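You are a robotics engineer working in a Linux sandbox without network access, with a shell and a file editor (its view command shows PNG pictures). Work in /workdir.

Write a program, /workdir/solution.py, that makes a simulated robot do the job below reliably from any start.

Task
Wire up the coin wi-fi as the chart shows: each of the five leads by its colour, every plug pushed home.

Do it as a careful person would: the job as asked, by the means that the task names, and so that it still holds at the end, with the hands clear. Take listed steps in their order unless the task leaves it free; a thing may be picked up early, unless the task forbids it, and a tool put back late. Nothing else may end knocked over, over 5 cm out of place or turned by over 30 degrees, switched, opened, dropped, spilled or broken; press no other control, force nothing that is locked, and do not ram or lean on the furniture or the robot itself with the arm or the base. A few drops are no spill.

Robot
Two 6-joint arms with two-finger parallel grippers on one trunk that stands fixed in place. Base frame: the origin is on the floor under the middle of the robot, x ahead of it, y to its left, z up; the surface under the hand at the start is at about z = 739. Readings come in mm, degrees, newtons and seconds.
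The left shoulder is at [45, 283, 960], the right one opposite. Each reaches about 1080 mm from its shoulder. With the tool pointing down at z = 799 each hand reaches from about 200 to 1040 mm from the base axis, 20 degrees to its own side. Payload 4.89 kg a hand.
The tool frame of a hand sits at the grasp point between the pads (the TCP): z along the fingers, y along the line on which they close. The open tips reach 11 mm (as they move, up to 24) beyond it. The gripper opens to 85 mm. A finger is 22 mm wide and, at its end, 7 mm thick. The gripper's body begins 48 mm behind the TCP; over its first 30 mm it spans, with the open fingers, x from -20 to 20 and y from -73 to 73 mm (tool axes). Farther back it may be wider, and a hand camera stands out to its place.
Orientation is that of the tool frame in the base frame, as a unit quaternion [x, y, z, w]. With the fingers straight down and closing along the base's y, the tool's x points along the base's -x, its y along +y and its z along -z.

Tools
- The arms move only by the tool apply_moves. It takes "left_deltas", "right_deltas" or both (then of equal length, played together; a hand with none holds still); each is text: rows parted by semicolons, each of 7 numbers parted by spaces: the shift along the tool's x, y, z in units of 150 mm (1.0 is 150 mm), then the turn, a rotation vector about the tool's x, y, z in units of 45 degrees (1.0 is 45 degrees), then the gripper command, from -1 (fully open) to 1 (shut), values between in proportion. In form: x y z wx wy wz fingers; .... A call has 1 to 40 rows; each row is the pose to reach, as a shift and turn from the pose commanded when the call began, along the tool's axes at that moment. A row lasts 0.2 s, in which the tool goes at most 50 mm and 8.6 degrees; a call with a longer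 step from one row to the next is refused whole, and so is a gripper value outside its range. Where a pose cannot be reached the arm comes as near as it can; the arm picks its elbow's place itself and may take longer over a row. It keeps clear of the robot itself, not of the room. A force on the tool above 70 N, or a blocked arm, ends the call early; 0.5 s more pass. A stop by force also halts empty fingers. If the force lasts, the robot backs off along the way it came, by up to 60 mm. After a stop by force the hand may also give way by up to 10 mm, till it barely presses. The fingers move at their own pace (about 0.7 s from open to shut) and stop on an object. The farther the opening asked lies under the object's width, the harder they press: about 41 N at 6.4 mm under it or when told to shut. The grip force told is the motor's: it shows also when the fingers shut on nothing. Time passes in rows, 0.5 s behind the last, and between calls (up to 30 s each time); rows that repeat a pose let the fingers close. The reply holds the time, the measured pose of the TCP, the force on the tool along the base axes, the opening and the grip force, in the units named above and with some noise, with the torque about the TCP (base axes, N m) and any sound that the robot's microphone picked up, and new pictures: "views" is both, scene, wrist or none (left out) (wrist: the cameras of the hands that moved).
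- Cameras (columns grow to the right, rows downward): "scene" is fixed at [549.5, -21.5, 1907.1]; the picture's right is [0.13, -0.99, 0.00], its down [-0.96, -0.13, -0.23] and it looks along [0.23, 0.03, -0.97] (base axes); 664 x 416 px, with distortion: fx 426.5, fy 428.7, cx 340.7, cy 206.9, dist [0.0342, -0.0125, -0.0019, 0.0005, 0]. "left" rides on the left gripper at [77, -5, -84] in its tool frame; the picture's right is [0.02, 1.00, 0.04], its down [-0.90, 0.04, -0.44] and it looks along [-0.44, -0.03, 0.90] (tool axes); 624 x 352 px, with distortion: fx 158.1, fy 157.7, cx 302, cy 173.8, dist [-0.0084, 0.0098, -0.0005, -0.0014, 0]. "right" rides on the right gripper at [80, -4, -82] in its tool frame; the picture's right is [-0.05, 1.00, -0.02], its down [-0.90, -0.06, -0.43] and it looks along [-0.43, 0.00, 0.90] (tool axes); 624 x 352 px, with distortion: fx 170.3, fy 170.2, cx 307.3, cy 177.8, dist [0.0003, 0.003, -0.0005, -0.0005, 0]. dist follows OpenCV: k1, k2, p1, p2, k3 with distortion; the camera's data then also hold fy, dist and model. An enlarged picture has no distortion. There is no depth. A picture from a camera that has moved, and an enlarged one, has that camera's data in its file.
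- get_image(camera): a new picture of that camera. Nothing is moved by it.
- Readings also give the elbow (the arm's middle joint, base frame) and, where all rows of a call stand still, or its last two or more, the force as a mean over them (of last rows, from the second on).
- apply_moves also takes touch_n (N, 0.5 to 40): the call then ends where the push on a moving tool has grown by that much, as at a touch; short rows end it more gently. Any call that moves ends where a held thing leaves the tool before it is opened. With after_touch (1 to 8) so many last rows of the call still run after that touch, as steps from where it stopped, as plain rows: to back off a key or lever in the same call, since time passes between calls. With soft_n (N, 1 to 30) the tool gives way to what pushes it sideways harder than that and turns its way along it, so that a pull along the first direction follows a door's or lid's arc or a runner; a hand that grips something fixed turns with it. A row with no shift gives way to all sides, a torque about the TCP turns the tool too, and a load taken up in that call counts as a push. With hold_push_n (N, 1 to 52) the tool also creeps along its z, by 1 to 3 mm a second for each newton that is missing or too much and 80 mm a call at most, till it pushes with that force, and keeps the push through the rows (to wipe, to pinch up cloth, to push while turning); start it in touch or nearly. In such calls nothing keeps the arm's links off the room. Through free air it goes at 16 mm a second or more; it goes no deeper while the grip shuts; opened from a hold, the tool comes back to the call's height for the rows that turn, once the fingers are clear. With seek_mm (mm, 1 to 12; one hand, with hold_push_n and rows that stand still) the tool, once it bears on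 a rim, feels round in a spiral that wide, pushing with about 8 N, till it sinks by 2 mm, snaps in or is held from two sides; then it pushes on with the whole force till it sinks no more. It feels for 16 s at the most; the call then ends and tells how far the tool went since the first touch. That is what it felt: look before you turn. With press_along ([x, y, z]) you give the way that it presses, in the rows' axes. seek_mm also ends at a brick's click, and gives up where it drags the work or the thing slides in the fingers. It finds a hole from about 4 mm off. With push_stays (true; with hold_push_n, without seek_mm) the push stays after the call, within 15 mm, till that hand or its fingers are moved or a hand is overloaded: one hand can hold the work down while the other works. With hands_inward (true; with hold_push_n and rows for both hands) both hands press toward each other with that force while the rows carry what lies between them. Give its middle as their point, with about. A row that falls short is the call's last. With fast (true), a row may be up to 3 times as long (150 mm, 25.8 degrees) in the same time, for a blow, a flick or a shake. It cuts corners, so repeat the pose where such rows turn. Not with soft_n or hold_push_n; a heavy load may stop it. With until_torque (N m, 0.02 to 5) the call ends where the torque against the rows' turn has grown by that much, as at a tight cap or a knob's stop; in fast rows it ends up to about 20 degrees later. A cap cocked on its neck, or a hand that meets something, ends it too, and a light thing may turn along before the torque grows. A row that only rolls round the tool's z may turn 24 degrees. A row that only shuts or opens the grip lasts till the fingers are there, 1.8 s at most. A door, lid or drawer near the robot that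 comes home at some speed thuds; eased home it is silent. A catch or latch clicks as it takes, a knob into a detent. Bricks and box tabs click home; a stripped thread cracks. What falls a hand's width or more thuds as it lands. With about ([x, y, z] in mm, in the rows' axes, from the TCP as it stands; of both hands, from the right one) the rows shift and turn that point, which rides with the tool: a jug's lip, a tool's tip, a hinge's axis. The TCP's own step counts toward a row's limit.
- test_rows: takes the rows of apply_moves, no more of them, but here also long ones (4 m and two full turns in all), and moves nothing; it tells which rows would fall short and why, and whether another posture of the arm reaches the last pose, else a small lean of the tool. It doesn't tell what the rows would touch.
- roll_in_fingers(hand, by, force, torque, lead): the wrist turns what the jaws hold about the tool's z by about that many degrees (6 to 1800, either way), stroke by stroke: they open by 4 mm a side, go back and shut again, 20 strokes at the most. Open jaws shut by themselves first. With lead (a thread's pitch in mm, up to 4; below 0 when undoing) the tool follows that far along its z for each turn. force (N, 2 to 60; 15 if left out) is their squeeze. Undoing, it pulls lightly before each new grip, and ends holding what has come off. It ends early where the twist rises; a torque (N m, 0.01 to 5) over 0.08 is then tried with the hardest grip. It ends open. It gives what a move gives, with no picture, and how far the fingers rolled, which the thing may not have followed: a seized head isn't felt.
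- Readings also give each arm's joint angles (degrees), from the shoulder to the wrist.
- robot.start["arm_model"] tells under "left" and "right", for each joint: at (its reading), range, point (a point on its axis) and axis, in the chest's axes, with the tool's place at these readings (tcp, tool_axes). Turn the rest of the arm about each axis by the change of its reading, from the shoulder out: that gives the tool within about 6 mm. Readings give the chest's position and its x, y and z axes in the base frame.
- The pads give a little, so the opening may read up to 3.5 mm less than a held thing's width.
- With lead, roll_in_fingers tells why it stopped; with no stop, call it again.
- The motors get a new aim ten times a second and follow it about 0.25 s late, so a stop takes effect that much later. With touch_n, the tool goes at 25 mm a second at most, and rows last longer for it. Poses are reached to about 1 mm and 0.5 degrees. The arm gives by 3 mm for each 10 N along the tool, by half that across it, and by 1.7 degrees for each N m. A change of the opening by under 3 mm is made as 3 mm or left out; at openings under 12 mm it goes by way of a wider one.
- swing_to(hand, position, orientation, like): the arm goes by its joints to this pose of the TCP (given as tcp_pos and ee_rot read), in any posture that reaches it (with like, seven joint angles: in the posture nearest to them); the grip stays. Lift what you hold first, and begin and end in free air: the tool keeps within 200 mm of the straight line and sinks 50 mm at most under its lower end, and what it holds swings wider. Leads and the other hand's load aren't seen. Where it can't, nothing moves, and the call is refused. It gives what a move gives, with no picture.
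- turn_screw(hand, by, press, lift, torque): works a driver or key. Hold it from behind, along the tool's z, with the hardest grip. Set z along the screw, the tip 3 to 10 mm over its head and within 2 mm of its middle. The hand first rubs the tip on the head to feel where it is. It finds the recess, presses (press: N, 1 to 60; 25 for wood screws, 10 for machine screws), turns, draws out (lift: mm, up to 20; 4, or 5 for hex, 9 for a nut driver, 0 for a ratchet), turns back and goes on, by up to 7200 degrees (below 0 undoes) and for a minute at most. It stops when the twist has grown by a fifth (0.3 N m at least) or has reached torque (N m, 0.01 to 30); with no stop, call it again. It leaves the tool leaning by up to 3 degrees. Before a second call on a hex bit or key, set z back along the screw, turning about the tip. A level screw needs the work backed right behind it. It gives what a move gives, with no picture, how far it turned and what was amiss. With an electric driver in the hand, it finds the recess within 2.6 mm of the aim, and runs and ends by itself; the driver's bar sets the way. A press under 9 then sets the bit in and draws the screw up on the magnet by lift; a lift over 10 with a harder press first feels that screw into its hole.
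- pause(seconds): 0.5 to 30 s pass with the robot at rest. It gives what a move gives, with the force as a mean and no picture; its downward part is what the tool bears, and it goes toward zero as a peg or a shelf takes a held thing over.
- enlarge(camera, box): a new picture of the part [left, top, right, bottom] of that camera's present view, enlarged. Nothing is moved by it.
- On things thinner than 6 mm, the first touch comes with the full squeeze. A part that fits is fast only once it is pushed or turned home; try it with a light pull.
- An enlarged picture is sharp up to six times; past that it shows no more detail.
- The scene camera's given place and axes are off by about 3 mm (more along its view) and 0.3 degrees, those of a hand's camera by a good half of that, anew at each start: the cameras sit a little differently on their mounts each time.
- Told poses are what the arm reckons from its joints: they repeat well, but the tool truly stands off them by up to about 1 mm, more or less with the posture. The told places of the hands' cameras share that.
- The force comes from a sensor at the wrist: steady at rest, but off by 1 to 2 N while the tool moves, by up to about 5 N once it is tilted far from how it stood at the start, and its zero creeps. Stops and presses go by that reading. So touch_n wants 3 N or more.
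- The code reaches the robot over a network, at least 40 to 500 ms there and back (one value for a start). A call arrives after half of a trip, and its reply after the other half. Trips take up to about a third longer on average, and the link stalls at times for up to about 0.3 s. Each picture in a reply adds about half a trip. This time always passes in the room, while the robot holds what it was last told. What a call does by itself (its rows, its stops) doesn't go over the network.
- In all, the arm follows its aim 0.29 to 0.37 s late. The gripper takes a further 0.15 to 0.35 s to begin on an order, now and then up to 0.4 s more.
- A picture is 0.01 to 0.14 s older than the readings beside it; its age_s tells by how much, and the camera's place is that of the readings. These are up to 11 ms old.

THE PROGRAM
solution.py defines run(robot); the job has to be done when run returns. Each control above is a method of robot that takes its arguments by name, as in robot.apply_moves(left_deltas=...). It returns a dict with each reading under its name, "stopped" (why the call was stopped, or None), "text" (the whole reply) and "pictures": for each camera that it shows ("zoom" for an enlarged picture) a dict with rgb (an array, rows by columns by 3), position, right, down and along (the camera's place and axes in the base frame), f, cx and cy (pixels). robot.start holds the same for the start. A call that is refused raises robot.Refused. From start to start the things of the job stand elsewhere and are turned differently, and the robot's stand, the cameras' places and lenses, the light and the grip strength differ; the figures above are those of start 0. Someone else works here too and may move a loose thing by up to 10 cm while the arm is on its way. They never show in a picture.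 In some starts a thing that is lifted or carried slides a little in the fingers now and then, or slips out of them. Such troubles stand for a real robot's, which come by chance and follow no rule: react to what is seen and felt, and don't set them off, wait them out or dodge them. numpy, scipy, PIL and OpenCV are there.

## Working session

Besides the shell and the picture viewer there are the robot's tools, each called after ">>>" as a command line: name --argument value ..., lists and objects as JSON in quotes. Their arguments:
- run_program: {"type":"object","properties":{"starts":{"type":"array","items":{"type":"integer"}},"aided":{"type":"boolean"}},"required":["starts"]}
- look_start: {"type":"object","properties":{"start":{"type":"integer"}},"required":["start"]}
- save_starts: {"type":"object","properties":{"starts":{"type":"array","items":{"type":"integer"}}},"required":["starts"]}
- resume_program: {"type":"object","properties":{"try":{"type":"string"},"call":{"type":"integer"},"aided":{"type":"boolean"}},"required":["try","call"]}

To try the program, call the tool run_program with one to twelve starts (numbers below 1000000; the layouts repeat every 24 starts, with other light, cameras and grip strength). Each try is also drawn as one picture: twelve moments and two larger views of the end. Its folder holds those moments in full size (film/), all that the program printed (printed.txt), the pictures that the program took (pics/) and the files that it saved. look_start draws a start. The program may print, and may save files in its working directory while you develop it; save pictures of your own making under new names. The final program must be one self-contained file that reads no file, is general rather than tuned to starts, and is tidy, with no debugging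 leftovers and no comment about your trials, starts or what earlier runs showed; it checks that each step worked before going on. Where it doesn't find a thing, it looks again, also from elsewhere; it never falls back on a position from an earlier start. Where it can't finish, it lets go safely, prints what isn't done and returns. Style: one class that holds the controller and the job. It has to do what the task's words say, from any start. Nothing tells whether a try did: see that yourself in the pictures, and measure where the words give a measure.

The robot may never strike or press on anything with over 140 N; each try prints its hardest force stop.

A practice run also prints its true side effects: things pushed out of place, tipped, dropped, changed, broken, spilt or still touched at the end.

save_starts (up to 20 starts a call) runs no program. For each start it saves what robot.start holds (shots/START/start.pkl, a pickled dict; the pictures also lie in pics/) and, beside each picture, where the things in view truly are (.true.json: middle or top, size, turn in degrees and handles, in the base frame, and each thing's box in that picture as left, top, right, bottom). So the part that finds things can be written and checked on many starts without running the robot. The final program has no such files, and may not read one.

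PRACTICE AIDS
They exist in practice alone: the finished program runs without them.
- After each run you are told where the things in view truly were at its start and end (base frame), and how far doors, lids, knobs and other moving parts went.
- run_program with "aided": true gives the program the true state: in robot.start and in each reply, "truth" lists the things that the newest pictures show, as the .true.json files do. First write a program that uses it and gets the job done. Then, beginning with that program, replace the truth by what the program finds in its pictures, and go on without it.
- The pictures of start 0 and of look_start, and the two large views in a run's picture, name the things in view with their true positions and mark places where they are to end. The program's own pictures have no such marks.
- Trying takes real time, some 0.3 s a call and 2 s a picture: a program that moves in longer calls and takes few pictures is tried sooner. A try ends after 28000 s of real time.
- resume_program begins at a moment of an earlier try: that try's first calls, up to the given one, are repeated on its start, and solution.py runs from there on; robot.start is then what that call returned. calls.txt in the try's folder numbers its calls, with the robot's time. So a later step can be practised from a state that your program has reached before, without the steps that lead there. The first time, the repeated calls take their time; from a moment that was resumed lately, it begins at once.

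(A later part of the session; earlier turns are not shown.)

>>> run_program --starts '[2016,2017,2018,2019,2020,2021,2022,2023,2024,2025,2026,2027]'

```text
start 2016: the program ran to its end; ended at 857 s after 396 calls; force stops 0; side effects: none; picture: runs/030_start2016/film.png
truly, at the start (base frame, mm): red lead middle [671.0, 235.0, 742.0]; red plug middle [779.0, 286.0, 745.0], turned -77.0 degrees; red plug middle [764.0, 218.0, 745.0], turned -69.0 degrees; yellow lead middle [720.0, 73.0, 742.0]; yellow plug middle [812.0, 86.0, 745.0], turned -95.0 degrees; yellow plug middle [832.0, 50.0, 745.0], turned -86.0 degrees; black lead middle [683.0, -108.0, 745.0]; black plug middle [760.0, -29.0, 745.0], turned -55.0 degrees; black plug middle [776.0, -95.0, 746.0], turned -55.0 degrees; orange lead middle [655.0, -193.0, 744.0]; orange plug middle [765.0, -162.0, 746.0], turned -99.0 degrees; orange plug middle [748.0, -258.0, 745.0], turned -101.0 degrees; green lead middle [665.0, -290.0, 743.0]; green plug middle [776.0, -339.0, 745.0], turned -137.0 degrees; green plug middle [696.0, -392.0, 745.0], turned -129.0 degrees
truly, at the end (base frame, mm): red lead middle [788.0, 142.0, 762.0]; red plug middle [894.0, 197.0, 783.0], turned -98.0 degrees; red plug middle [876.0, 63.0, 784.0], turned -98.0 degrees; yellow lead middle [795.0, 29.0, 768.0]; yellow plug middle [890.0, 147.0, 784.0], turned -97.0 degrees; yellow plug middle [855.0, -111.0, 784.0], turned -98.0 degrees; black lead middle [771.0, -66.0, 763.0]; black plug middle [870.0, 13.0, 784.0], turned -98.0 degrees; black plug middle [846.0, -160.0, 784.0], turned -98.0 degrees; orange lead middle [769.0, -151.0, 766.0]; orange plug middle [863.0, -37.0, 784.0], turned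 -96.0 degrees; orange plug middle [829.0, -289.0, 784.0], turned -99.0 degrees; green lead middle [737.0, -254.0, 762.0]; green plug middle [841.0, -210.0, 784.0], turned -97.0 degrees; green plug middle [824.0, -338.0, 784.0], turned -98.0 degrees

start 2017: the program ran to its end; ended at 791 s after 371 calls; force stops 0; side effects: none; picture: runs/030_start2017/film.png
truly, at the start (base frame, mm): red lead middle [594.0, 431.0, 748.0]; red plug middle [700.0, 506.0, 751.0], turned -57.0 degrees; red plug middle [675.0, 402.0, 751.0], turned -51.0 degrees; yellow lead middle [663.0, 267.0, 748.0]; yellow plug middle [769.0, 327.0, 751.0], turned -84.0 degrees; yellow plug middle [763.0, 227.0, 751.0], turned -81.0 degrees; black lead middle [658.0, 87.0, 748.0]; black plug middle [740.0, 102.0, 751.0], turned -116.0 degrees; black plug middle [774.0, 60.0, 751.0], turned -86.0 degrees; orange lead middle [692.0, -60.0, 748.0]; orange plug middle [755.0, 34.0, 751.0], turned -52.0 degrees; orange plug middle [793.0, -33.0, 751.0], turned -62.0 degrees; green lead middle [667.0, -156.0, 749.0]; green plug middle [778.0, -183.0, 751.0], turned -107.0 degrees; green plug middle [729.0, -239.0, 751.0], turned -118.0 degrees
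truly, at the end (base frame, mm): red lead middle [700.0, 328.0, 768.0]; red plug middle [783.0, 406.0, 789.0], turned -78.0 degrees; red plug middle [810.0, 274.0, 789.0], turned -78.0 degrees; yellow lead middle [745.0, 215.0, 774.0]; yellow plug middle [795.0, 357.0, 789.0], turned -78.0 degrees; yellow plug middle [848.0, 103.0, 789.0], turned -79.0 degrees; black lead middle [748.0, 118.0, 767.0]; black plug middle [820.0, 225.0, 789.0], turned -78.0 degrees; black plug middle [856.0, 54.0, 789.0], turned -78.0 degrees; orange lead middle [780.0, 35.0, 772.0]; orange plug middle [831.0, 176.0, 789.0], turned -76.0 degrees; orange plug middle [882.0, -73.0, 790.0], turned -79.0 degrees; green lead middle [783.0, -72.0, 768.0]; green plug middle [868.0, 5.0, 790.0], turned -78.0 degrees; green plug middle [894.0, -122.0, 790.0], turned -78.0 degrees

start 2018: the program ran to its end; ended at 1033 s after 482 calls; force stops 0; side effects: none; picture: runs/030_start2018/film.png
truly, at the start (base frame, mm): red lead middle [708.0, 379.0, 737.0]; red plug middle [830.0, 404.0, 740.0], turned -99.0 degrees; red plug middle [779.0, 291.0, 740.0], turned -112.0 degrees; yellow lead middle [625.0, 188.0, 737.0]; yellow plug middle [739.0, 220.0, 740.0], turned -106.0 degrees; yellow plug middle [708.0, 95.0, 740.0], turned -117.0 degrees; black lead middle [698.0, 14.0, 737.0]; black plug middle [808.0, 35.0, 740.0], turned -100.0 degrees; black plug middle [791.0, -33.0, 740.0], turned -93.0 degrees; orange lead middle [701.0, -161.0, 737.0]; orange plug middle [791.0, -155.0, 740.0], turned -126.0 degrees; orange plug middle [803.0, -217.0, 740.0], turned -113.0 degrees; green lead middle [689.0, -259.0, 738.0]; green plug middle [752.0, -166.0,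 740.0], turned -68.0 degrees; green plug middle [812.0, -264.0, 740.0], turned -57.0 degrees
truly, at the end (base frame, mm): red lead middle [751.0, 203.0, 757.0]; red plug middle [849.0, 271.0, 779.0], turned -90.0 degrees; red plug middle [849.0, 136.0, 779.0], turned -90.0 degrees; yellow lead middle [773.0, 90.0, 765.0]; yellow plug middle [851.0, 221.0, 779.0], turned -89.0 degrees; yellow plug middle [852.0, -39.0, 778.0], turned -90.0 degrees; black lead middle [757.0, -2.0, 756.0]; black plug middle [850.0, 86.0, 779.0], turned -90.0 degrees; black plug middle [851.0, -89.0, 779.0], turned -90.0 degrees; orange lead middle [774.0, -93.0, 766.0]; orange plug middle [850.0, 36.0, 778.0], turned -90.0 degrees; orange plug middle [852.0, -219.0, 779.0], turned -90.0 degrees; green lead middle [771.0, -162.0, 762.0]; green plug middle [852.0, -138.0, 778.0], turned -92.0 degrees; green plug middle [853.0, -268.0, 779.0], turned -92.0 degrees

start 2019: the program ran to its end; ended at 806 s after 393 calls; force stops 0; side effects: none; picture: runs/030_start2019/film.png
truly, at the start (base frame, mm): red lead middle [706.0, 258.0, 739.0]; red plug middle [781.0, 357.0, 742.0], turned -62.0 degrees; red plug middle [818.0, 237.0, 742.0], turned -69.0 degrees; yellow lead middle [728.0, 67.0, 739.0]; yellow plug middle [816.0, 148.0, 742.0], turned -69.0 degrees; yellow plug middle [843.0, 13.0, 742.0], turned -95.0 degrees; black lead middle [741.0, 19.0, 740.0]; black plug middle [841.0, 107.0, 742.0], turned -66.0 degrees; black plug middle [839.0, -33.0, 742.0], turned -82.0 degrees; orange lead middle [710.0, -194.0, 739.0]; orange plug middle [811.0, -155.0, 742.0], turned -104.0 degrees; orange plug middle [802.0, -281.0, 742.0], turned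 -89.0 degrees; green lead middle [627.0, -179.0, 740.0]; green plug middle [731.0, -154.0, 742.0], turned -99.0 degrees; green plug middle [724.0, -182.0, 742.0], turned -65.0 degrees
truly, at the end (base frame, mm): red lead middle [810.0, 234.0, 759.0]; red plug middle [915.0, 289.0, 781.0], turned -97.0 degrees; red plug middle [899.0, 155.0, 781.0], turned -97.0 degrees; yellow lead middle [822.0, 117.0, 756.0]; yellow plug middle [910.0, 238.0, 781.0], turned -96.0 degrees; yellow plug middle [879.0, -19.0, 780.0], turned -97.0 degrees; black lead middle [790.0, 29.0, 758.0]; black plug middle [892.0, 105.0, 781.0], turned -97.0 degrees; black plug middle [871.0, -69.0, 781.0], turned -97.0 degrees; orange lead middle [793.0, -64.0, 762.0]; orange plug middle [886.0, 54.0, 781.0], turned -94.0 degrees; orange plug middle [855.0, -197.0, 781.0], turned -98.0 degrees; green lead middle [760.0, -171.0, 760.0]; green plug middle [867.0, -119.0, 781.0], turned -97.0 degrees; green plug middle [851.0, -248.0, 781.0], turned -97.0 degrees

start 2020: the program ran to its end; ended at 781 s after 372 calls; force stops 0; side effects: none; picture: runs/030_start2020/film.png
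truly, at the start (base frame, mm): red lead middle [719.0, 379.0, 737.0]; red plug middle [823.0, 321.0, 740.0], turned -128.0 degrees; red plug middle [740.0, 277.0, 740.0], turned -146.0 degrees; yellow lead middle [677.0, 131.0, 737.0]; yellow plug middle [793.0, 172.0, 740.0], turned -82.0 degrees; yellow plug middle [767.0, 69.0, 740.0], turned -98.0 degrees; black lead middle [679.0, -86.0, 738.0]; black plug middle [729.0, 41.0, 740.0], turned -48.0 degrees; black plug middle [804.0, -136.0, 740.0], turned -87.0 degrees; orange lead middle [690.0, -127.0, 737.0]; orange plug middle [747.0, -34.0, 740.0], turned -84.0 degrees; orange plug middle [823.0, -187.0, 740.0], turned -100.0 degrees; green lead middle [714.0, -262.0, 737.0]; green plug middle [817.0, -264.0, 740.0], turned -123.0 degrees; green plug middle [800.0, -348.0, 740.0], turned -117.0 degrees
truly, at the end (base frame, mm): red lead middle [753.0, 215.0, 757.0]; red plug middle [851.0, 281.0, 779.0], turned -91.0 degrees; red plug middle [850.0, 146.0, 779.0], turned -91.0 degrees; yellow lead middle [772.0, 102.0, 765.0]; yellow plug middle [852.0, 231.0, 779.0], turned -90.0 degrees; yellow plug middle [849.0, -29.0, 779.0], turned -91.0 degrees; black lead middle [755.0, 8.0, 757.0]; black plug middle [849.0, 96.0, 779.0], turned -91.0 degrees; black plug middle [847.0, -79.0, 779.0], turned -91.0 degrees; orange lead middle [773.0, -82.0, 757.0]; orange plug middle [848.0, 46.0, 779.0], turned -91.0 degrees; orange plug middle [845.0, -209.0, 779.0], turned -91.0 degrees; green lead middle [748.0, -193.0, 758.0]; green plug middle [848.0, -129.0, 779.0], turned -90.0 degrees; green plug middle [847.0, -258.0, 780.0], turned -91.0 degrees

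start 2021: the program ran to its end; ended at 1559 s after 806 calls; force stops 0; side effects: none; picture: runs/030_start2021/film.png
truly, at the start (base frame, mm): red lead middle [640.0, 87.0, 748.0]; red plug middle [717.0, 85.0, 751.0], turned -157.0 degrees; red plug middle [709.0, -37.0, 751.0], turned -142.0 degrees; yellow lead middle [694.0, -74.0, 750.0]; yellow plug middle [787.0, -50.0, 751.0], turned -120.0 degrees; yellow plug middle [800.0, -147.0, 751.0], turned -106.0 degrees; black lead middle [628.0, -202.0, 749.0]; black plug middle [742.0, -162.0, 751.0], turned -100.0 degrees; black plug middle [715.0, -280.0, 751.0], turned -109.0 degrees; orange lead middle [651.0, -278.0, 751.0]; orange plug middle [771.0, -310.0, 751.0], turned -99.0 degrees; orange plug middle [695.0, -358.0, 751.0], turned -138.0 degrees; green lead middle [626.0, -481.0, 748.0]; green plug middle [706.0, -402.0, 751.0], turned -73.0 degrees; green plug middle [747.0, -521.0, 751.0], turned -98.0 degrees
truly, at the end (base frame, mm): red lead middle [765.0, 33.0, 768.0]; red plug middle [871.0, 89.0, 790.0], turned -98.0 degrees; red plug middle [852.0, -44.0, 790.0], turned -98.0 degrees; yellow lead middle [772.0, -78.0, 770.0]; yellow plug middle [866.0, 39.0, 790.0], turned -98.0 degrees; yellow plug middle [829.0, -217.0, 790.0], turned -99.0 degrees; black lead middle [740.0, -169.0, 768.0]; black plug middle [845.0, -94.0, 790.0], turned -98.0 degrees; black plug middle [820.0, -267.0, 790.0], turned -98.0 degrees; orange lead middle [665.0, -351.0, 760.0]; orange plug middle [800.0, -395.0, 790.0], turned -100.0 degrees; orange plug middle [611.0, -287.0, 751.0], turned 6.0 degrees; green lead middle [707.0, -369.0, 768.0]; green plug middle [814.0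, -317.0, 790.0], turned -98.0 degrees; green plug middle [796.0, -445.0, 790.0], turned -99.0 degrees
Not done: the orange lead is not plugged into the power unit.

start 2022: the program ran to its end; ended at 772 s after 392 calls; force stops 0; side effects: none; picture: runs/030_start2022/film.png
truly, at the start (base frame, mm): red lead middle [598.0, 140.0, 749.0]; red plug middle [712.0, 175.0, 751.0], turned -90.0 degrees; red plug middle [686.0, 115.0, 752.0], turned -70.0 degrees; yellow lead middle [671.0, 87.0, 748.0]; yellow plug middle [760.0, 184.0, 751.0], turned -57.0 degrees; yellow plug middle [770.0, 76.0, 751.0], turned -64.0 degrees; black lead middle [699.0, -18.0, 748.0]; black plug middle [820.0, 26.0, 751.0], turned -85.0 degrees; black plug middle [781.0, -63.0, 751.0], turned -84.0 degrees; orange lead middle [765.0, -213.0, 748.0]; orange plug middle [852.0, -131.0, 751.0], turned -71.0 degrees; orange plug middle [877.0, -277.0, 751.0], turned -101.0 degrees; green lead middle [728.0, -306.0, 748.0]; green plug middle [880.0, -309.0, 751.0], turned -99.0 degrees; green plug middle [749.0, -393.0, 751.0], turned -117.0 degrees
truly, at the end (base frame, mm): red lead middle [738.0, 145.0, 769.0]; red plug middle [823.0, 225.0, 790.0], turned -81.0 degrees; red plug middle [844.0, 91.0, 790.0], turned -82.0 degrees; yellow lead middle [776.0, 36.0, 775.0]; yellow plug middle [833.0, 175.0, 790.0], turned -81.0 degrees; yellow plug middle [873.0, -81.0, 790.0], turned -81.0 degrees; black lead middle [774.0, -60.0, 767.0]; black plug middle [852.0, 42.0, 790.0], turned -81.0 degrees; black plug middle [880.0, -131.0, 790.0], turned -81.0 degrees; orange lead middle [804.0, -142.0, 776.0]; orange plug middle [860.0, -7.0, 790.0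], turned -81.0 degrees; orange plug middle [900.0, -259.0, 790.0], turned -82.0 degrees; green lead middle [802.0, -262.0, 770.0]; green plug middle [889.0, -180.0, 790.0], turned -81.0 degrees; green plug middle [910.0, -308.0, 790.0], turned -81.0 degrees

start 2023: the program ran to its end; ended at 962 s after 444 calls; force stops 0; side effects: none; picture: runs/030_start2023/film.png
truly, at the start (base frame, mm): red lead middle [703.0, 225.0, 739.0]; red plug middle [727.0, 319.0, 742.0], turned -55.0 degrees; red plug middle [828.0, 266.0, 742.0], turned -54.0 degrees; yellow lead middle [750.0, -45.0, 739.0]; yellow plug middle [806.0, 8.0, 742.0], turned -80.0 degrees; yellow plug middle [862.0, 3.0, 742.0], turned -39.0 degrees; black lead middle [652.0, -179.0, 741.0]; black plug middle [704.0, -98.0, 743.0], turned -58.0 degrees; black plug middle [749.0, -120.0, 743.0], turned -43.0 degrees; orange lead middle [730.0, -201.0, 740.0]; orange plug middle [841.0, -180.0, 742.0], turned -100.0 degrees; orange plug middle [821.0, -232.0, 742.0], turned -79.0 degrees; green lead middle [719.0, -291.0, 739.0]; green plug middle [825.0, -204.0, 742.0], turned -69.0 degrees; green plug middle [810.0, -328.0, 742.0], turned -63.0 degrees
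truly, at the end (base frame, mm): red lead middle [774.0, 149.0, 760.0]; red plug middle [872.0, 215.0, 781.0], turned -91.0 degrees; red plug middle [870.0, 80.0, 781.0], turned -91.0 degrees; yellow lead middle [795.0, 38.0, 763.0]; yellow plug middle [873.0, 165.0, 781.0], turned -91.0 degrees; yellow plug middle [870.0, -95.0, 781.0], turned -91.0 degrees; black lead middle [775.0, -58.0, 759.0]; black plug middle [870.0, 30.0, 781.0], turned -91.0 degrees; black plug middle [867.0, -145.0, 781.0], turned -91.0 degrees; orange lead middle [788.0, -147.0, 768.0]; orange plug middle [869.0, -20.0, 780.0], turned -91.0 degrees; orange plug middle [865.0, -275.0, 781.0], turned -91.0 degrees; green lead middle [768.0, -259.0, 760.0]; green plug middle [868.0, -195.0, 781.0], turned -91.0 degrees; green plug middle [866.0, -325.0, 781.0], turned -91.0 degrees

start 2024: the program ran to its end; ended at 5163 s after 2338 calls; force stops 0; side effects: none; picture: runs/030_start2024/film.png
truly, at the start (base frame, mm): red lead middle [757.0, 152.0, 736.0]; red plug middle [836.0, 205.0, 739.0], turned -102.0 degrees; red plug middle [877.0, 121.0, 739.0], turned -81.0 degrees; yellow lead middle [715.0, 34.0, 736.0]; yellow plug middle [813.0, 26.0, 739.0], turned -152.0 degrees; yellow plug middle [753.0, -102.0, 739.0], turned -152.0 degrees; black lead middle [623.0, -210.0, 738.0]; black plug middle [735.0, -167.0, 739.0], turned -114.0 degrees; black plug middle [706.0, -302.0, 740.0], turned -107.0 degrees; orange lead middle [685.0, -276.0, 736.0]; orange plug middle [796.0, -270.0, 739.0], turned -92.0 degrees; orange plug middle [768.0, -327.0, 739.0], turned -88.0 degrees; green lead middle [550.0, -408.0, 736.0]; green plug middle [651.0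, -363.0, 739.0], turned -84.0 degrees; green plug middle [655.0, -461.0, 739.0], turned -93.0 degrees
truly, at the end (base frame, mm): red lead middle [800.0, 50.0, 755.0]; red plug middle [812.0, 94.0, 740.0], turned 157.0 degrees; red plug middle [872.0, -70.0, 778.0], turned -105.0 degrees; yellow lead middle [790.0, -96.0, 780.0]; yellow plug middle [891.0, 12.0, 779.0], turned -101.0 degrees; yellow plug middle [838.0, -242.0, 778.0], turned -104.0 degrees; black lead middle [761.0, -206.0, 790.0]; black plug middle [862.0, -121.0, 779.0], turned -99.0 degrees; black plug middle [826.0, -291.0, 778.0], turned -102.0 degrees; orange lead middle [754.0, -279.0, 754.0]; orange plug middle [852.0, -169.0, 778.0], turned -101.0 degrees; orange plug middle [800.0, -418.0, 778.0], turned -102.0 degrees; green lead middle [708.0, -382.0, 756.0]; green plug middle [818.0, -340.0, 778.0], turned -102.0 degrees; green plug middle [791.0, -468.0, 778.0], turned -102.0 degrees
Not done: the red lead is not plugged into the modem unit.

start 2025: the program ran to its end; ended at 2120 s after 903 calls; force stops 0; side effects: none; picture: runs/030_start2025/film.png
truly, at the start (base frame, mm): red lead middle [685.0, 225.0, 751.0]; red plug middle [752.0, 329.0, 754.0], turned -65.0 degrees; red plug middle [806.0, 189.0, 754.0], turned -67.0 degrees; yellow lead middle [715.0, 35.0, 753.0]; yellow plug middle [799.0, 115.0, 755.0], turned -70.0 degrees; yellow plug middle [829.0, 19.0, 754.0], turned -74.0 degrees; black lead middle [741.0, 49.0, 752.0]; black plug middle [858.0, 60.0, 754.0], turned -110.0 degrees; black plug middle [814.0, -38.0, 754.0], turned -111.0 degrees; orange lead middle [738.0, -73.0, 754.0]; orange plug middle [860.0, -33.0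, 755.0], turned -101.0 degrees; orange plug middle [796.0, -193.0, 754.0], turned -129.0 degrees; green lead middle [628.0, -206.0, 751.0]; green plug middle [746.0, -211.0, 754.0], turned -121.0 degrees; green plug middle [671.0, -329.0, 754.0], turned -140.0 degrees
truly, at the end (base frame, mm): red lead middle [820.0, 224.0, 771.0]; red plug middle [927.0, 270.0, 793.0], turned -100.0 degrees; red plug middle [903.0, 137.0, 793.0], turned -100.0 degrees; yellow lead middle [848.0, 83.0, 789.0]; yellow plug middle [920.0, 221.0, 793.0], turned -99.0 degrees; yellow plug middle [875.0, -35.0, 793.0], turned 79.0 degrees; black lead middle [843.0, -14.0, 786.0]; black plug middle [894.0, 87.0, 793.0], turned -96.0 degrees; black plug middle [864.0, -84.0, 793.0], turned -101.0 degrees; orange lead middle [793.0, -66.0, 769.0]; orange plug middle [886.0, 40.0, 794.0], turned -102.0 degrees; orange plug middle [842.0, -211.0, 793.0], turned -103.0 degrees; green lead middle [748.0, -181.0, 772.0]; green plug middle [857.0, -134.0, 793.0], turned -100.0 degrees; green plug middle [835.0, -262.0, 794.0], turned -100.0 degrees

start 2026: the program ran to its end; ended at 1105 s after 477 calls; force stops 0; side effects: none; picture: runs/030_start2026/film.png
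truly, at the start (base frame, mm): red lead middle [705.0, 168.0, 751.0]; red plug middle [748.0, 243.0, 751.0], turned -62.0 degrees; red plug middle [802.0, 236.0, 751.0], turned -34.0 degrees; yellow lead middle [696.0, 119.0, 752.0]; yellow plug middle [837.0, 134.0, 751.0], turned -90.0 degrees; yellow plug middle [737.0, 48.0, 753.0], turned -100.0 degrees; black lead middle [698.0, 39.0, 749.0]; black plug middle [795.0, 91.0, 751.0], turned -78.0 degrees; black plug middle [804.0, 4.0, 751.0], turned -84.0 degrees; orange lead middle [683.0, -107.0, 749.0]; orange plug middle [781.0, -86.0, 751.0], turned -108.0 degrees; orange plug middle [785.0, -152.0, 751.0], turned -106.0 degrees; green lead middle [611.0, -152.0, 750.0]; green plug middle [729.0, -99.0, 751.0], turned -86.0 degrees; green plug middle [696.0, -199.0, 751.0], turned -72.0 degrees
truly, at the end (base frame, mm): red lead middle [768.0, 234.0, 767.0]; red plug middle [868.0, 297.0, 790.0], turned -92.0 degrees; red plug middle [863.0, 162.0, 790.0], turned -92.0 degrees; yellow lead middle [792.0, 113.0, 778.0]; yellow plug middle [868.0, 246.0, 790.0], turned -92.0 degrees; yellow plug middle [858.0, -13.0, 790.0], turned -93.0 degrees; black lead middle [781.0, 55.0, 770.0]; black plug middle [861.0, 112.0, 790.0], turned -93.0 degrees; black plug middle [854.0, -63.0, 790.0], turned -93.0 degrees; orange lead middle [778.0, -64.0, 771.0]; orange plug middle [859.0, 62.0, 790.0], turned -91.0 degrees; orange plug middle [849.0, -193.0, 790.0], turned -93.0 degrees; green lead middle [754.0, -175.0, 769.0]; green plug middle [854.0, -113.0, 790.0], turned -92.0 degrees; green plug middle [849.0, -243.0, 790.0], turned -92.0 degrees

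start 2027: the program ran to its end; ended at 1138 s after 534 calls; force stops 0; side effects: none; picture: runs/030_start2027/film.png
truly, at the start (base frame, mm): red lead middle [717.0, 276.0, 733.0]; red plug middle [813.0, 337.0, 736.0], turned -84.0 degrees; red plug middle [815.0, 263.0, 736.0], turned -51.0 degrees; yellow lead middle [713.0, 74.0, 733.0]; yellow plug middle [794.0, 130.0, 736.0], turned -91.0 degrees; yellow plug middle [837.0, 52.0, 736.0], turned -80.0 degrees; black lead middle [743.0, -57.0, 733.0]; black plug middle [822.0, 26.0, 736.0], turned -76.0 degrees; black plug middle [864.0, -106.0, 736.0], turned -90.0 degrees; orange lead middle [726.0, -172.0, 733.0]; orange plug middle [843.0, -181.0, 736.0], turned -128.0 degrees; orange plug middle [792.0, -248.0, 736.0], turned -104.0 degrees; green lead middle [690.0, -162.0, 734.0]; green plug middle [812.0, -185.0, 736.0], turned -136.0 degrees; green plug middle [675.0, -305.0, 736.0], turned -167.0 degrees
truly, at the end (base frame, mm): red lead middle [764.0, 191.0, 753.0]; red plug middle [859.0, 259.0, 774.0], turned -88.0 degrees; red plug middle [865.0, 124.0, 774.0], turned -88.0 degrees; yellow lead middle [792.0, 75.0, 759.0]; yellow plug middle [863.0, 208.0, 775.0], turned -87.0 degrees; yellow plug middle [876.0, -51.0, 775.0], turned -88.0 degrees; black lead middle [779.0, -20.0, 752.0]; black plug middle [868.0, 74.0, 774.0], turned -87.0 degrees; black plug middle [876.0, -101.0, 775.0], turned -88.0 degrees; orange lead middle [798.0, -110.0, 762.0]; orange plug middle [870.0, 24.0, 775.0], turned -86.0 degrees; orange plug middle [883.0, -231.0, 775.0], turned -88.0 degrees; green lead middle [787.0, -218.0, 755.0]; green plug middle [881.0, -151.0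, 775.0], turned -87.0 degrees; green plug middle [887.0, -280.0, 775.0], turned -88.0 degrees
```

View /workdir/runs/030_start2021/film.png

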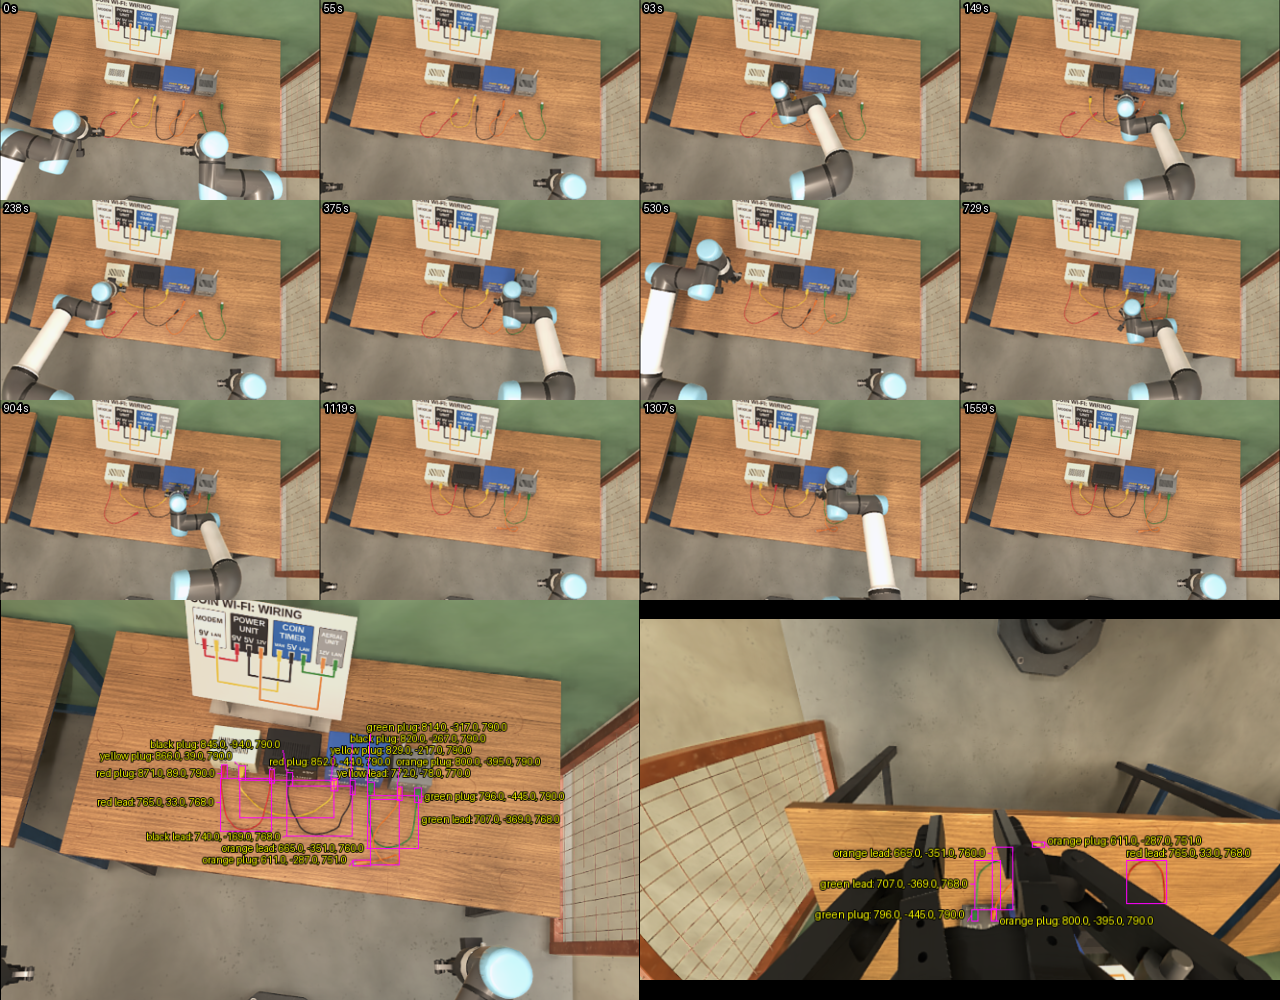

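```bash
cd /workdir && ls runs/030_start2021 && ls runs/030_start2021/pics | wc -l && ls runs/030_start2021/pics | tail -5 && head -c 1500 runs/030_start2021/calls.txt; echo; cat dev.py; cat summ.py; cat ex.sh; ls
```

```text
calls.txt
film
film.png
pics
printed.txt
solution.py
444
862_zoom.png
865_zoom.json
865_zoom.png
868_zoom.json
868_zoom.png
1 2.7 s apply_moves
2 4.7 s apply_moves
3 4.8 s get_image
4 9.4 s apply_moves
5 9.6 s enlarge
6 11.8 s apply_moves
7 12.0 s enlarge
8 14.2 s apply_moves
9 14.4 s enlarge
10 16.9 s apply_moves
11 21.9 s apply_moves
12 25.2 s apply_moves
13 25.4 s enlarge
14 27.6 s apply_moves
15 27.8 s enlarge
16 30.0 s apply_moves
17 30.2 s enlarge
18 32.8 s apply_moves
19 36.6 s apply_moves
20 39.6 s apply_moves
21 39.7 s enlarge
22 42.6 s apply_moves
23 42.7 s enlarge
24 46.4 s apply_moves
25 50.4 s apply_moves
26 50.5 s enlarge
27 54.6 s apply_moves
28 58.1 s apply_moves
29 58.3 s enlarge
30 60.7 s apply_moves
31 62.1 s apply_moves
32 65.4 s apply_moves
33 67.6 s apply_moves
34 68.6 s apply_moves
35 70.2 s apply_moves
36 73.8 s apply_moves
37 78.3 s apply_moves
38 78.5 s enlarge
39 81.6 s apply_moves
40 83.6 s apply_moves
41 84.6 s apply_moves
42 87.2 s apply_moves
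43 88.5 s apply_moves
44 89.9 s apply_moves
45 91.3 s apply_moves
46 92.7 s apply_moves
47 94.0 s apply_moves
48 95.6 s apply_moves
49 97.0 s apply_moves
50 98.3 s apply_moves
51 103.7 s apply_moves
52 107.0 s apply_moves
53 107.2 s enlarge
54 110.0 s apply_moves
55 110.2 s enlarge
56 113.6 s apply_moves
57 117.6 s apply_moves
58 117.7 s enlarge
59 122.0 s apply_moves
60 125.9 s apply_moves
61 126.1 s enlarge
62 128.4 s apply_moves
63 129.8 s apply_moves
64 132.9 s apply_moves
65 135.2 s apply_moves
66 136.1 s apply_moves
67 137.7 s apply_moves
68 141.2 s apply_moves
69 143.4 s apply_moves
70 143.6 s enlarge
71 149.1 s apply_mov


# ---- development logging ----
import pickle, time, traceback, inspect
_LOG = []
_F = open("log.txt", "w")
def _say(*a):
    print(*a, file=_F, flush=True)
def _fmt(v):
    if isinstance(v, Record):
        return "{" + " ".join(f"{k}={_fmt(x)}" for k, x in vars(v).items() if k not in ("axes", "rgb", "cells", "leads", "seen", "offset", "top", "light")) + "}" if not hasattr(v, "cells") and not hasattr(v, "rgb") else "<v>"
    if isinstance(v, np.ndarray):
        return str(np.round(v, 1).tolist()) if v.size <= 5 else "M"
    if isinstance(v, (float, np.floating)):
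        return f"{v:.2f}"
    if isinstance(v, (list, tuple)):
        return "[" + ", ".join(_fmt(x) for x in v) + "]"
    return str(v)
class _Tap:
    def __init__(s, r):
        s.r, s.start, s.Refused, s.n, s.last = r, r.start, r.Refused, 0, None
    def __getattr__(s, name):
        def call(**k):
            s.n += 1
            s.last = getattr(s.r, name)(**k)
            return s.last
        return call
class _Dev(Wiring):
    depth = 0
    def truth(self, who):
        T = self.robot.last.get("truth") or []
        T = T["things"] if isinstance(T, dict) else T
        o, A = self.frames[who]
        yaw = np.degrees(np.arctan2(A[1, 0], A[0, 0]))
        return [dict(colour=t["name"].split()[0], centre=(np.array(t["centre"]) - o) @ A, yaw=(t["yaw"] + 90 - yaw + 180) % 360 - 180, tilt=t["tilt"], z=t["foot_top_z"]) for t in T if "plug" in t["name"]]
    def zoom(self, name, point, scale):
        v = super().zoom(name, point, scale)
        stack = [f.function for f in inspect.stack(0) if f.function not in ("zoom", "wrapped", "look_at", "<listcomp>", "top_views")]
        fr = [f for f in inspect.stack(0) if f.function in ("check_hold", "look_closely")]
        extra = {k: Record(**vars(x)) for k, x in fr[0].frame.f_locals.items() if k in ("plug", "held")} if fr else {}
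        _LOG.append(dict(tag=stack[0], name=name, call=self.robot.n, view=Record(**vars(v)), truth=self.truth(name), point=point, plugged=set(self.plugged), tints=self.tints,
                         pose=None if name == "scene" else self.pose(name), mount=None if name == "scene" else Record(**{**vars(self.cameras[name]), "rgb": None}), **extra))
        _say("  " * self.depth + f"#{self.robot.n} zoom {name} {stack[0]}")
        return v
    def play(self, hand, rows, **o):
        ok = super().play(hand, rows, **o)
        r = self.state
        p, A = self.pose(hand)
        e = Rotation.from_matrix(A @ np.diag([-1., 1, -1])).as_euler("ZYX", degrees=True) * [1, -1, 1]
        _say("  " * self.depth + f"#{self.robot.n} {hand[0]} t={r['t']:.0f} p={_fmt(p)} ypr={_fmt(e)} F={_fmt(self.force(hand))} w={r[hand + '_grip_width']}", r.get("heard") or "", (r["stopped"] or "")[:110].replace("stopped in ", "").replace("the force on the tool changed by as much as was asked", "TOUCH").split(";")[0], "SEEK" if "seek_mm" in o else "")
        return ok
def _wrap(name):
    f = getattr(Wiring, name)
    def wrapped(self, *a, **k):
        _say("  " * self.depth + f"> {name} {_fmt(a)} {k or ''}")
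        self.depth += 1
        try:
            r = f(self, *a, **k)
        finally:
            self.depth -= 1
        _say("  " * self.depth + f"< {name} {_fmt(r) if name != 'survey' else ' '.join(f'{p.colour[0]}{p.socket}({p.place[0]:.0f},{p.place[1]:.0f},{p.yaw:.0f},{p.score:.2f})' for p in r)}")
        return r
    setattr(_Dev, name, wrapped)
for _n in "locate_row survey look_closely pinch tow put_down check_hold push_home fetch inspect_plugs free_spot topple press_on resists_pull shove regrip in_socket withdraw".split():
    if hasattr(Wiring, _n):
        _wrap(_n)
_lh = gap_shown
def gap_shown(view, socket):
    r = _lh(view, socket)
    _say(f"    home? {socket} {r:.1f}, True")
    return r
def run(robot):
    w = _Dev(_Tap(robot))
    try:
        w.wire()
        w.finish()
    except Exception:
        _say(traceback.format_exc()); print(traceback.format_exc()[-300:])
    finally:
        _say("frames", {k: (v[0].round(1).tolist(), round(float(np.degrees(np.arctan2(v[1][1, 0], v[1][0, 0]))), 2)) for k, v in w.frames.items()})
        for e in _LOG:
            e["view"].rgb = cv2.imencode(".jpg", e["view"].rgb, [cv2.IMWRITE_JPEG_QUALITY, 97, cv2.IMWRITE_JPEG_SAMPLING_FACTOR, cv2.IMWRITE_JPEG_SAMPLING_FACTOR_444])[1]
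        pickle.dump(dict(log=_LOG, frames=w.frames), open("log.pkl", "wb"))
        print("plugged", len(w.plugged), "setbacks", len(w.setbacks))
import sys,re,glob
brief='-b' in sys.argv
for d in sys.argv[1:]:
    if d[0]=='-': continue
    L=open(d+'/log.txt').read().split('\n');out=None;ctx=[];homes=[];n=0
    print('==',d)
    for l in L:
        t=l.strip()
        if t.startswith('> '): ctx.append(t.split()[1])
        if t.startswith('> fetch'):
            m=re.search(r'colour=(\w+) place=\[(.*?), (.*?), .*?yaw=(\S+) score=(\S+).*socket=(\S+)',t);out=f'{m[1][0]}{m[6]} ({float(m[2]):.0f},{float(m[3]):.0f},{float(m[4]):.0f}) {m[5][1:]}';first=True
        if t.startswith('> press_on'): out='PRESS_ON '+t.split()[2];first=True
        if t.startswith('#') and out is not None:
            if first: out=t.split()[0]+' '+out;first=False
            m=re.search(r'p=\[(.*?), (.*?), (.*?)\] ypr=\[(.*?), (.*?), (.*?)\] F=\[(.*?), (.*?), (.*?)\] w=(\S+)(.*)',t)
            if m:
                rest=m[11]
                if ctx[-1]=='in_socket': out+=f' y{float(m[8]):.0f}'
                elif ctx[-1]=='push_anew': out+=f' {-float(m[7]):.0f}'+'*'*('snap' in rest)+' TOUCH'*('TOUCH' in rest)
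                elif ctx[-1]=='push_home':
                    n+=1
                    if n==3: x0,y0,z0=float(m[1])+5+(12.5 if out.split()[1][0] in 'yg' else 9.5),float(m[2]),float(m[3])
                    if 'SEEK' in rest: out+=f' seek[{float(m[1])-x0:.1f},{float(m[2])-y0:.1f},{float(m[3])-z0:.1f} {rest.split(":")[-1][:9].strip()}]'
                    elif n==4: out+=f' @{float(m[1])-x0:.1f}'
                    elif n>4: out+=f' {-float(m[7]):.0f}'
                    if 'snap' in rest: out+=f'*({float(m[1])-x0:.1f},{float(m[2])-y0:.1f},{float(m[3])-z0:.1f})'
                    if 'TOUCH' in rest and n!=4: out+=' TOUCH'
                elif 'TOUCH' in rest and ctx[-1] not in('pinch','put_down'): out+=f' TOUCH@{ctx[-1]}'
                elif rest.strip() and 'TOUCH' not in rest: out+=' !'+rest.strip()[:50]
        elif t.startswith('#') and re.search(r' w=\S+\s+\S',t): print('  !',t[:200])
        if t.startswith('> push_home') or t.startswith('> press_on'): n=0
        if t.startswith('> push_home'): m=re.search(r'tilt=([-\d.]+)(?: score=0([\d.]+))?',t);out+=f' {t.split()[2][1]} t{float(m[1]):.0f} {m[2] or "NOFIT"}'
        if t.split()[:2] in (['>','tow'],['>','put_down'],['>','roll_over'],['>','resists_pull'],['>','push_anew']): out=(out or '')+' '+t.split()[1].upper()
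        if t.startswith('< in_socket'): out+=' IN?'+t.split()[2][0]
        if t.startswith('< pinch'): out+=' w'+t.split()[2][:4]
        if t.startswith('< look_closely [None'): out+=' NOTSEEN'
        if t.startswith('< check_hold None'): out+=' NOHOLD'
        if t.startswith('< fetch') or t.startswith('< press_on'):
            out+='' if 'True' in t else ' FAIL'
            if not brief or re.search('[A-Z]{3}|!',out.replace('SEEK','')): print(out)
            out=None
        if t.startswith('> survey') and '[0]' not in t: print('  ',t)
        if t.startswith('home?'): homes.append(t.split()[2].split(',')[0]+('' if 'True' in t else '?'+t[6:]))
        if t.startswith('< inspect'): print('  home',*homes);homes=[]
        if t.startswith('Traceback') or 'Error' in t or t.startswith('< locate_row F'): print(t[:200])
        if t.startswith('< '): ctx.pop()
#!/bin/bash
# ex.sh run from to
awk -v a="#$2" -v b="#$3" '$1==a{p=1} p{print} $1==b{exit}' runs/$1/log.txt | sed 's/^ *//; s/\.0,/,/g; s/, /,/g' | cut -c1-${4:-135}
__pycache__
base.py
base2.py
build.py
dev.py
ex.sh
exp_head.py
exp_shove.py
forces.py
full.py
geo.py
held.pkl
held_set.py
hold.py
job.py
job_013.py
job_old.py
job_v4.py
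job_v5.py
log.txt
logs.py
mont.py
o1.txt
o2.txt
old.py
pics
provoke.py
provoke2.py
pushes.py
ranges.py
row.py
runs
scramble.py
shots
shoves.py
show.py
show7.py
solution.py
start0
summ.py
t1.py
t10.py
t11.py
t12.py
t13.py
t14.py
t15.py
t2.py
t20.py
t21.py
t22.py
t23.py
t3.py
t4.py
t5.py
t6.py
t7.py
t8.py
t9.py
tally.sh
v
vis.py
vis_013.py
vis_old.py
vis_v5.py
```

View /workdir/runs/030_start2024/film.png

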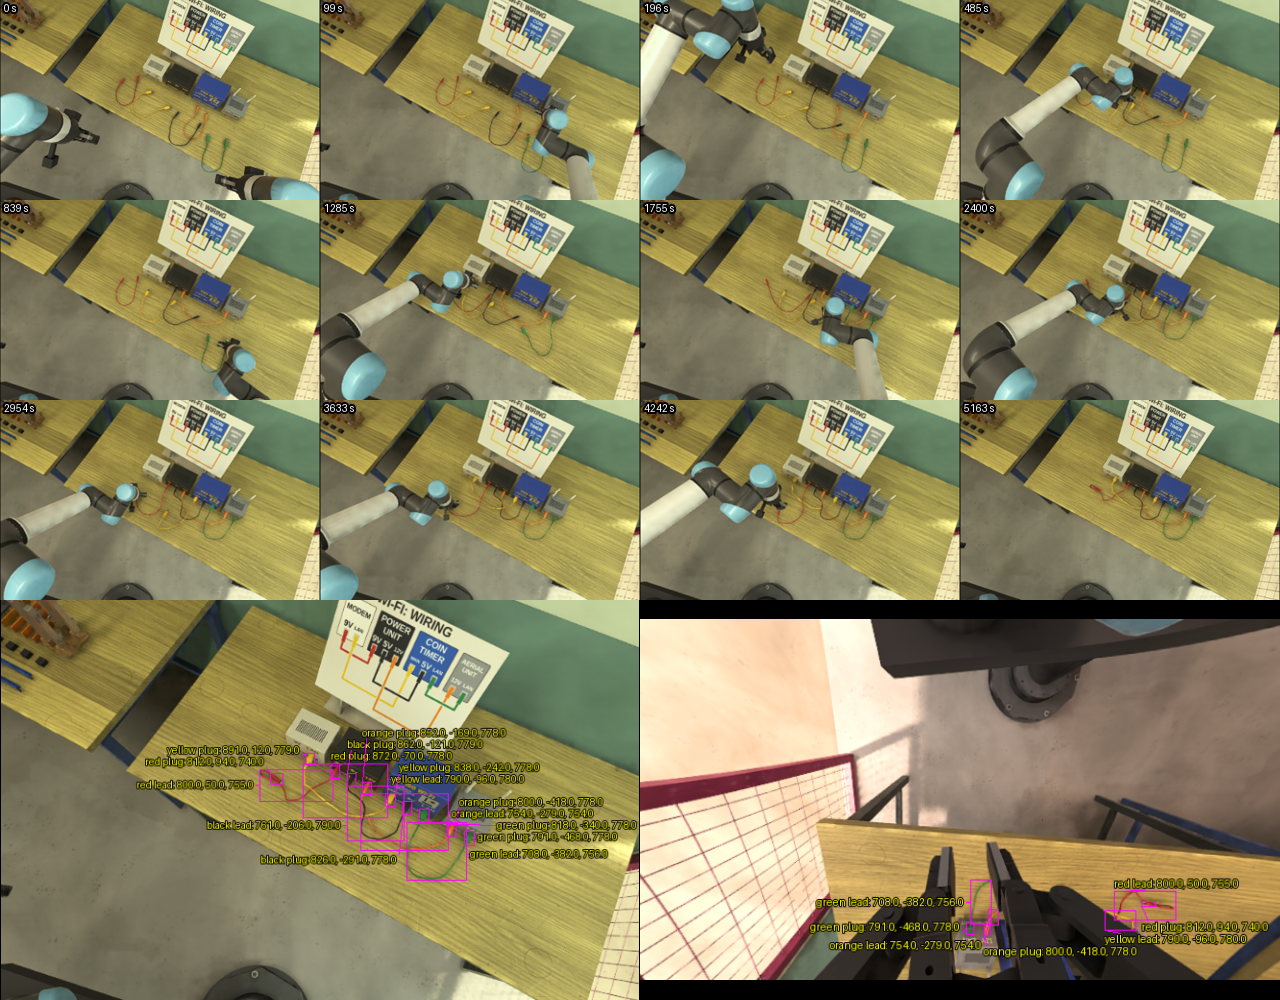

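View /workdir/runs/030_start2025/film.png

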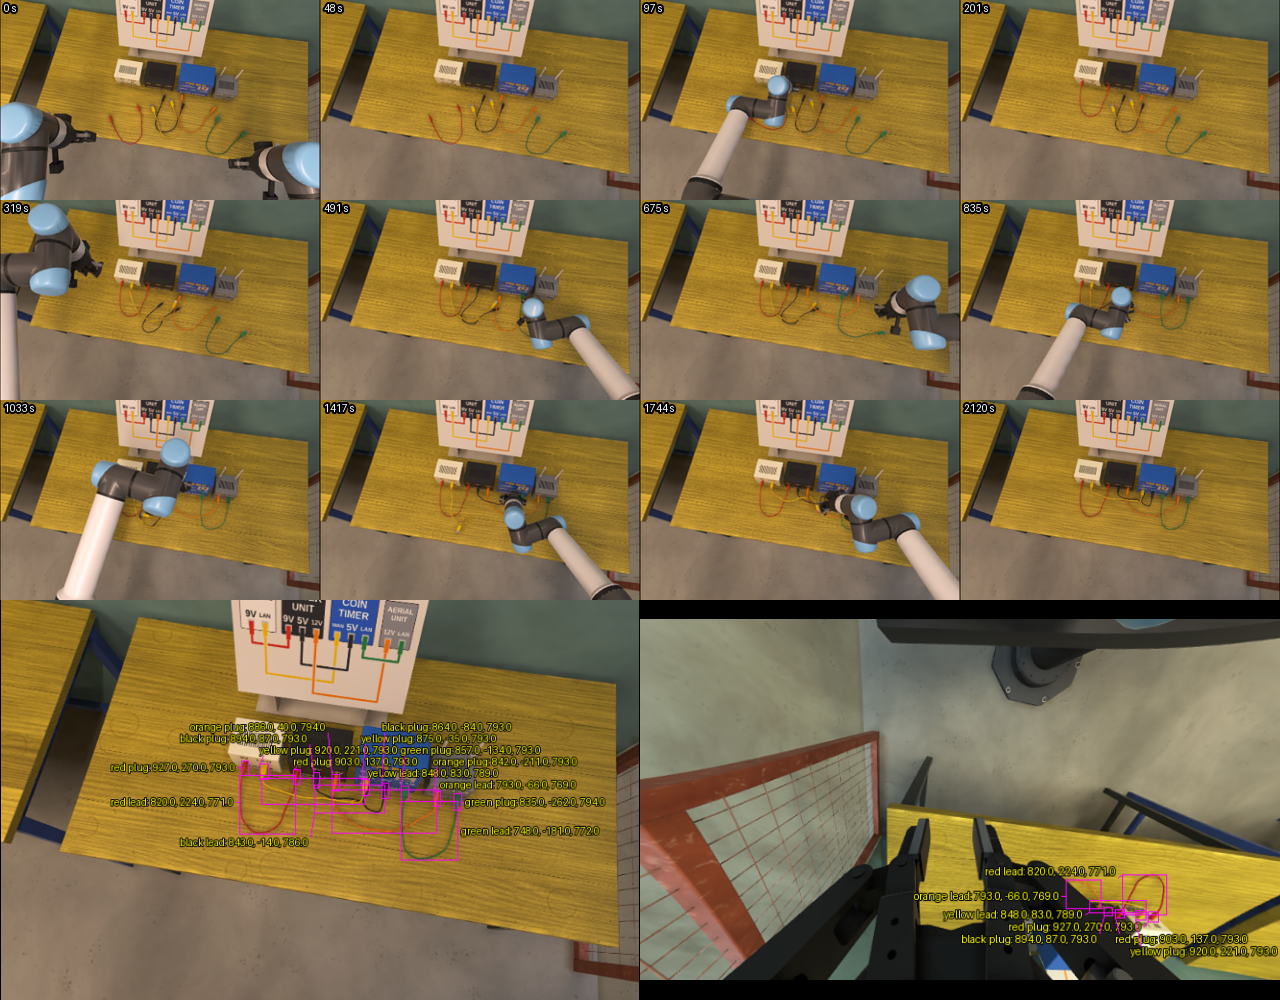

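```bash
cd /workdir && cat mont.py; cat logs.py; cat runs/030_start2021/pics/868_zoom.json; ls runs/030_start2021/pics | grep png | tr '\n' ' ' | sed 's/_zoom.png//g'; echo; ls runs/030_start2021/film
```

```text
import sys,cv2,numpy as np
def mont(ims,cols,out,scale=1):
    ims=[cv2.resize(i,None,fx=scale,fy=scale,interpolation=cv2.INTER_CUBIC) if scale!=1 else i for i in ims]
    h=max(i.shape[0] for i in ims);w=max(i.shape[1] for i in ims)
    rows=(len(ims)+cols-1)//cols
    M=np.zeros((rows*h,cols*w,3),np.uint8)
    for k,i in enumerate(ims):
        M[k//cols*h:k//cols*h+i.shape[0],k%cols*w:k%cols*w+i.shape[1]]=i
    cv2.imwrite(out,M)
if __name__=='__main__':
    out,cols,scale=sys.argv[1],int(sys.argv[2]),float(sys.argv[3])
    mont([cv2.imread(f) for f in sys.argv[4:]],cols,out,scale)
import pickle,glob,cv2,numpy as np
from mont import mont
np.set_printoptions(suppress=True,precision=1,linewidth=220)
def entries(pat,tag=None):
    for f in sorted(glob.glob(f'/workdir/runs/{pat}/log.pkl')):
        d=pickle.load(open(f,'rb'))
        for e in d['log']:
            if tag is None or e['tag']==tag:
                yield dict(e,run=f.split('/')[-2],view=type(e['view'])(**{**vars(e['view']),'rgb':cv2.imdecode(e['view'].rgb,1)}))
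PAL=np.array([[255,0,0],[255,140,0],[255,255,0],[0,200,0],[80,80,255]],np.float32)
def paint(leads): return np.clip(np.tensordot(np.array(leads),PAL,(0,0)),0,255).astype(np.uint8)
{"position": [624.4, -390.3, 1072.3], "right": [0.1991, 0.9764, 0.0839], "down": [0.8805, -0.2159, 0.4221], "along": [0.4303, -0.0101, -0.9026], "f": 428.0, "cx": 347.2, "cy": 323.8, "age_s": 0.025}000_left.png 000_right.png 000_scene.png 003_scene.png 005 008 010 016 018 020 026 028 032 036 048 068 071 075 079 090 108 111 114 117 127 146 149 152 154 171 173 176 180 197 199 202 205 216 232 234 237 240 250 267 269 273 275 285 301 304 306 308 318 341 343 346 349 367 369 372 375 390 392 395 398 414 416 419 423 433 435 438 442 457 459 463 466 475 492 494 497 500 510 531 533 536 538 542 544 546 547 548 549 550 551 552 553 555 557 559 562 565 584 586 589 591 594 596 598 599 600 601 602 603 604 605 607 609 611 615 618 620 622 624 627 630 632 634 637 639 642 644 646 647 649 650 651 652 653 654 656 658 660 663 666 668 670 672 675 678 694 696 699 701 704 706 708 709 710 711 712 713 714 715 717 719 721 724 728 730 732 734 737 740 755 757 760 762 766 768 770 771 772 773 774 775 776 777 779 781 783 786 789 799 801 803 806 810 822 824 827 829 832 834 836 837 838 839 840 841 842 843 845 847 849 852 856 858 860 862 865 868 
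00_0s.png
01_55s.png
02_93s.png
03_149s.png
04_238s.png
05_375s.png
06_530s.png
07_729s.png
08_904s.png
09_1119s.png
10_1307s.png
11_1559s.png
```

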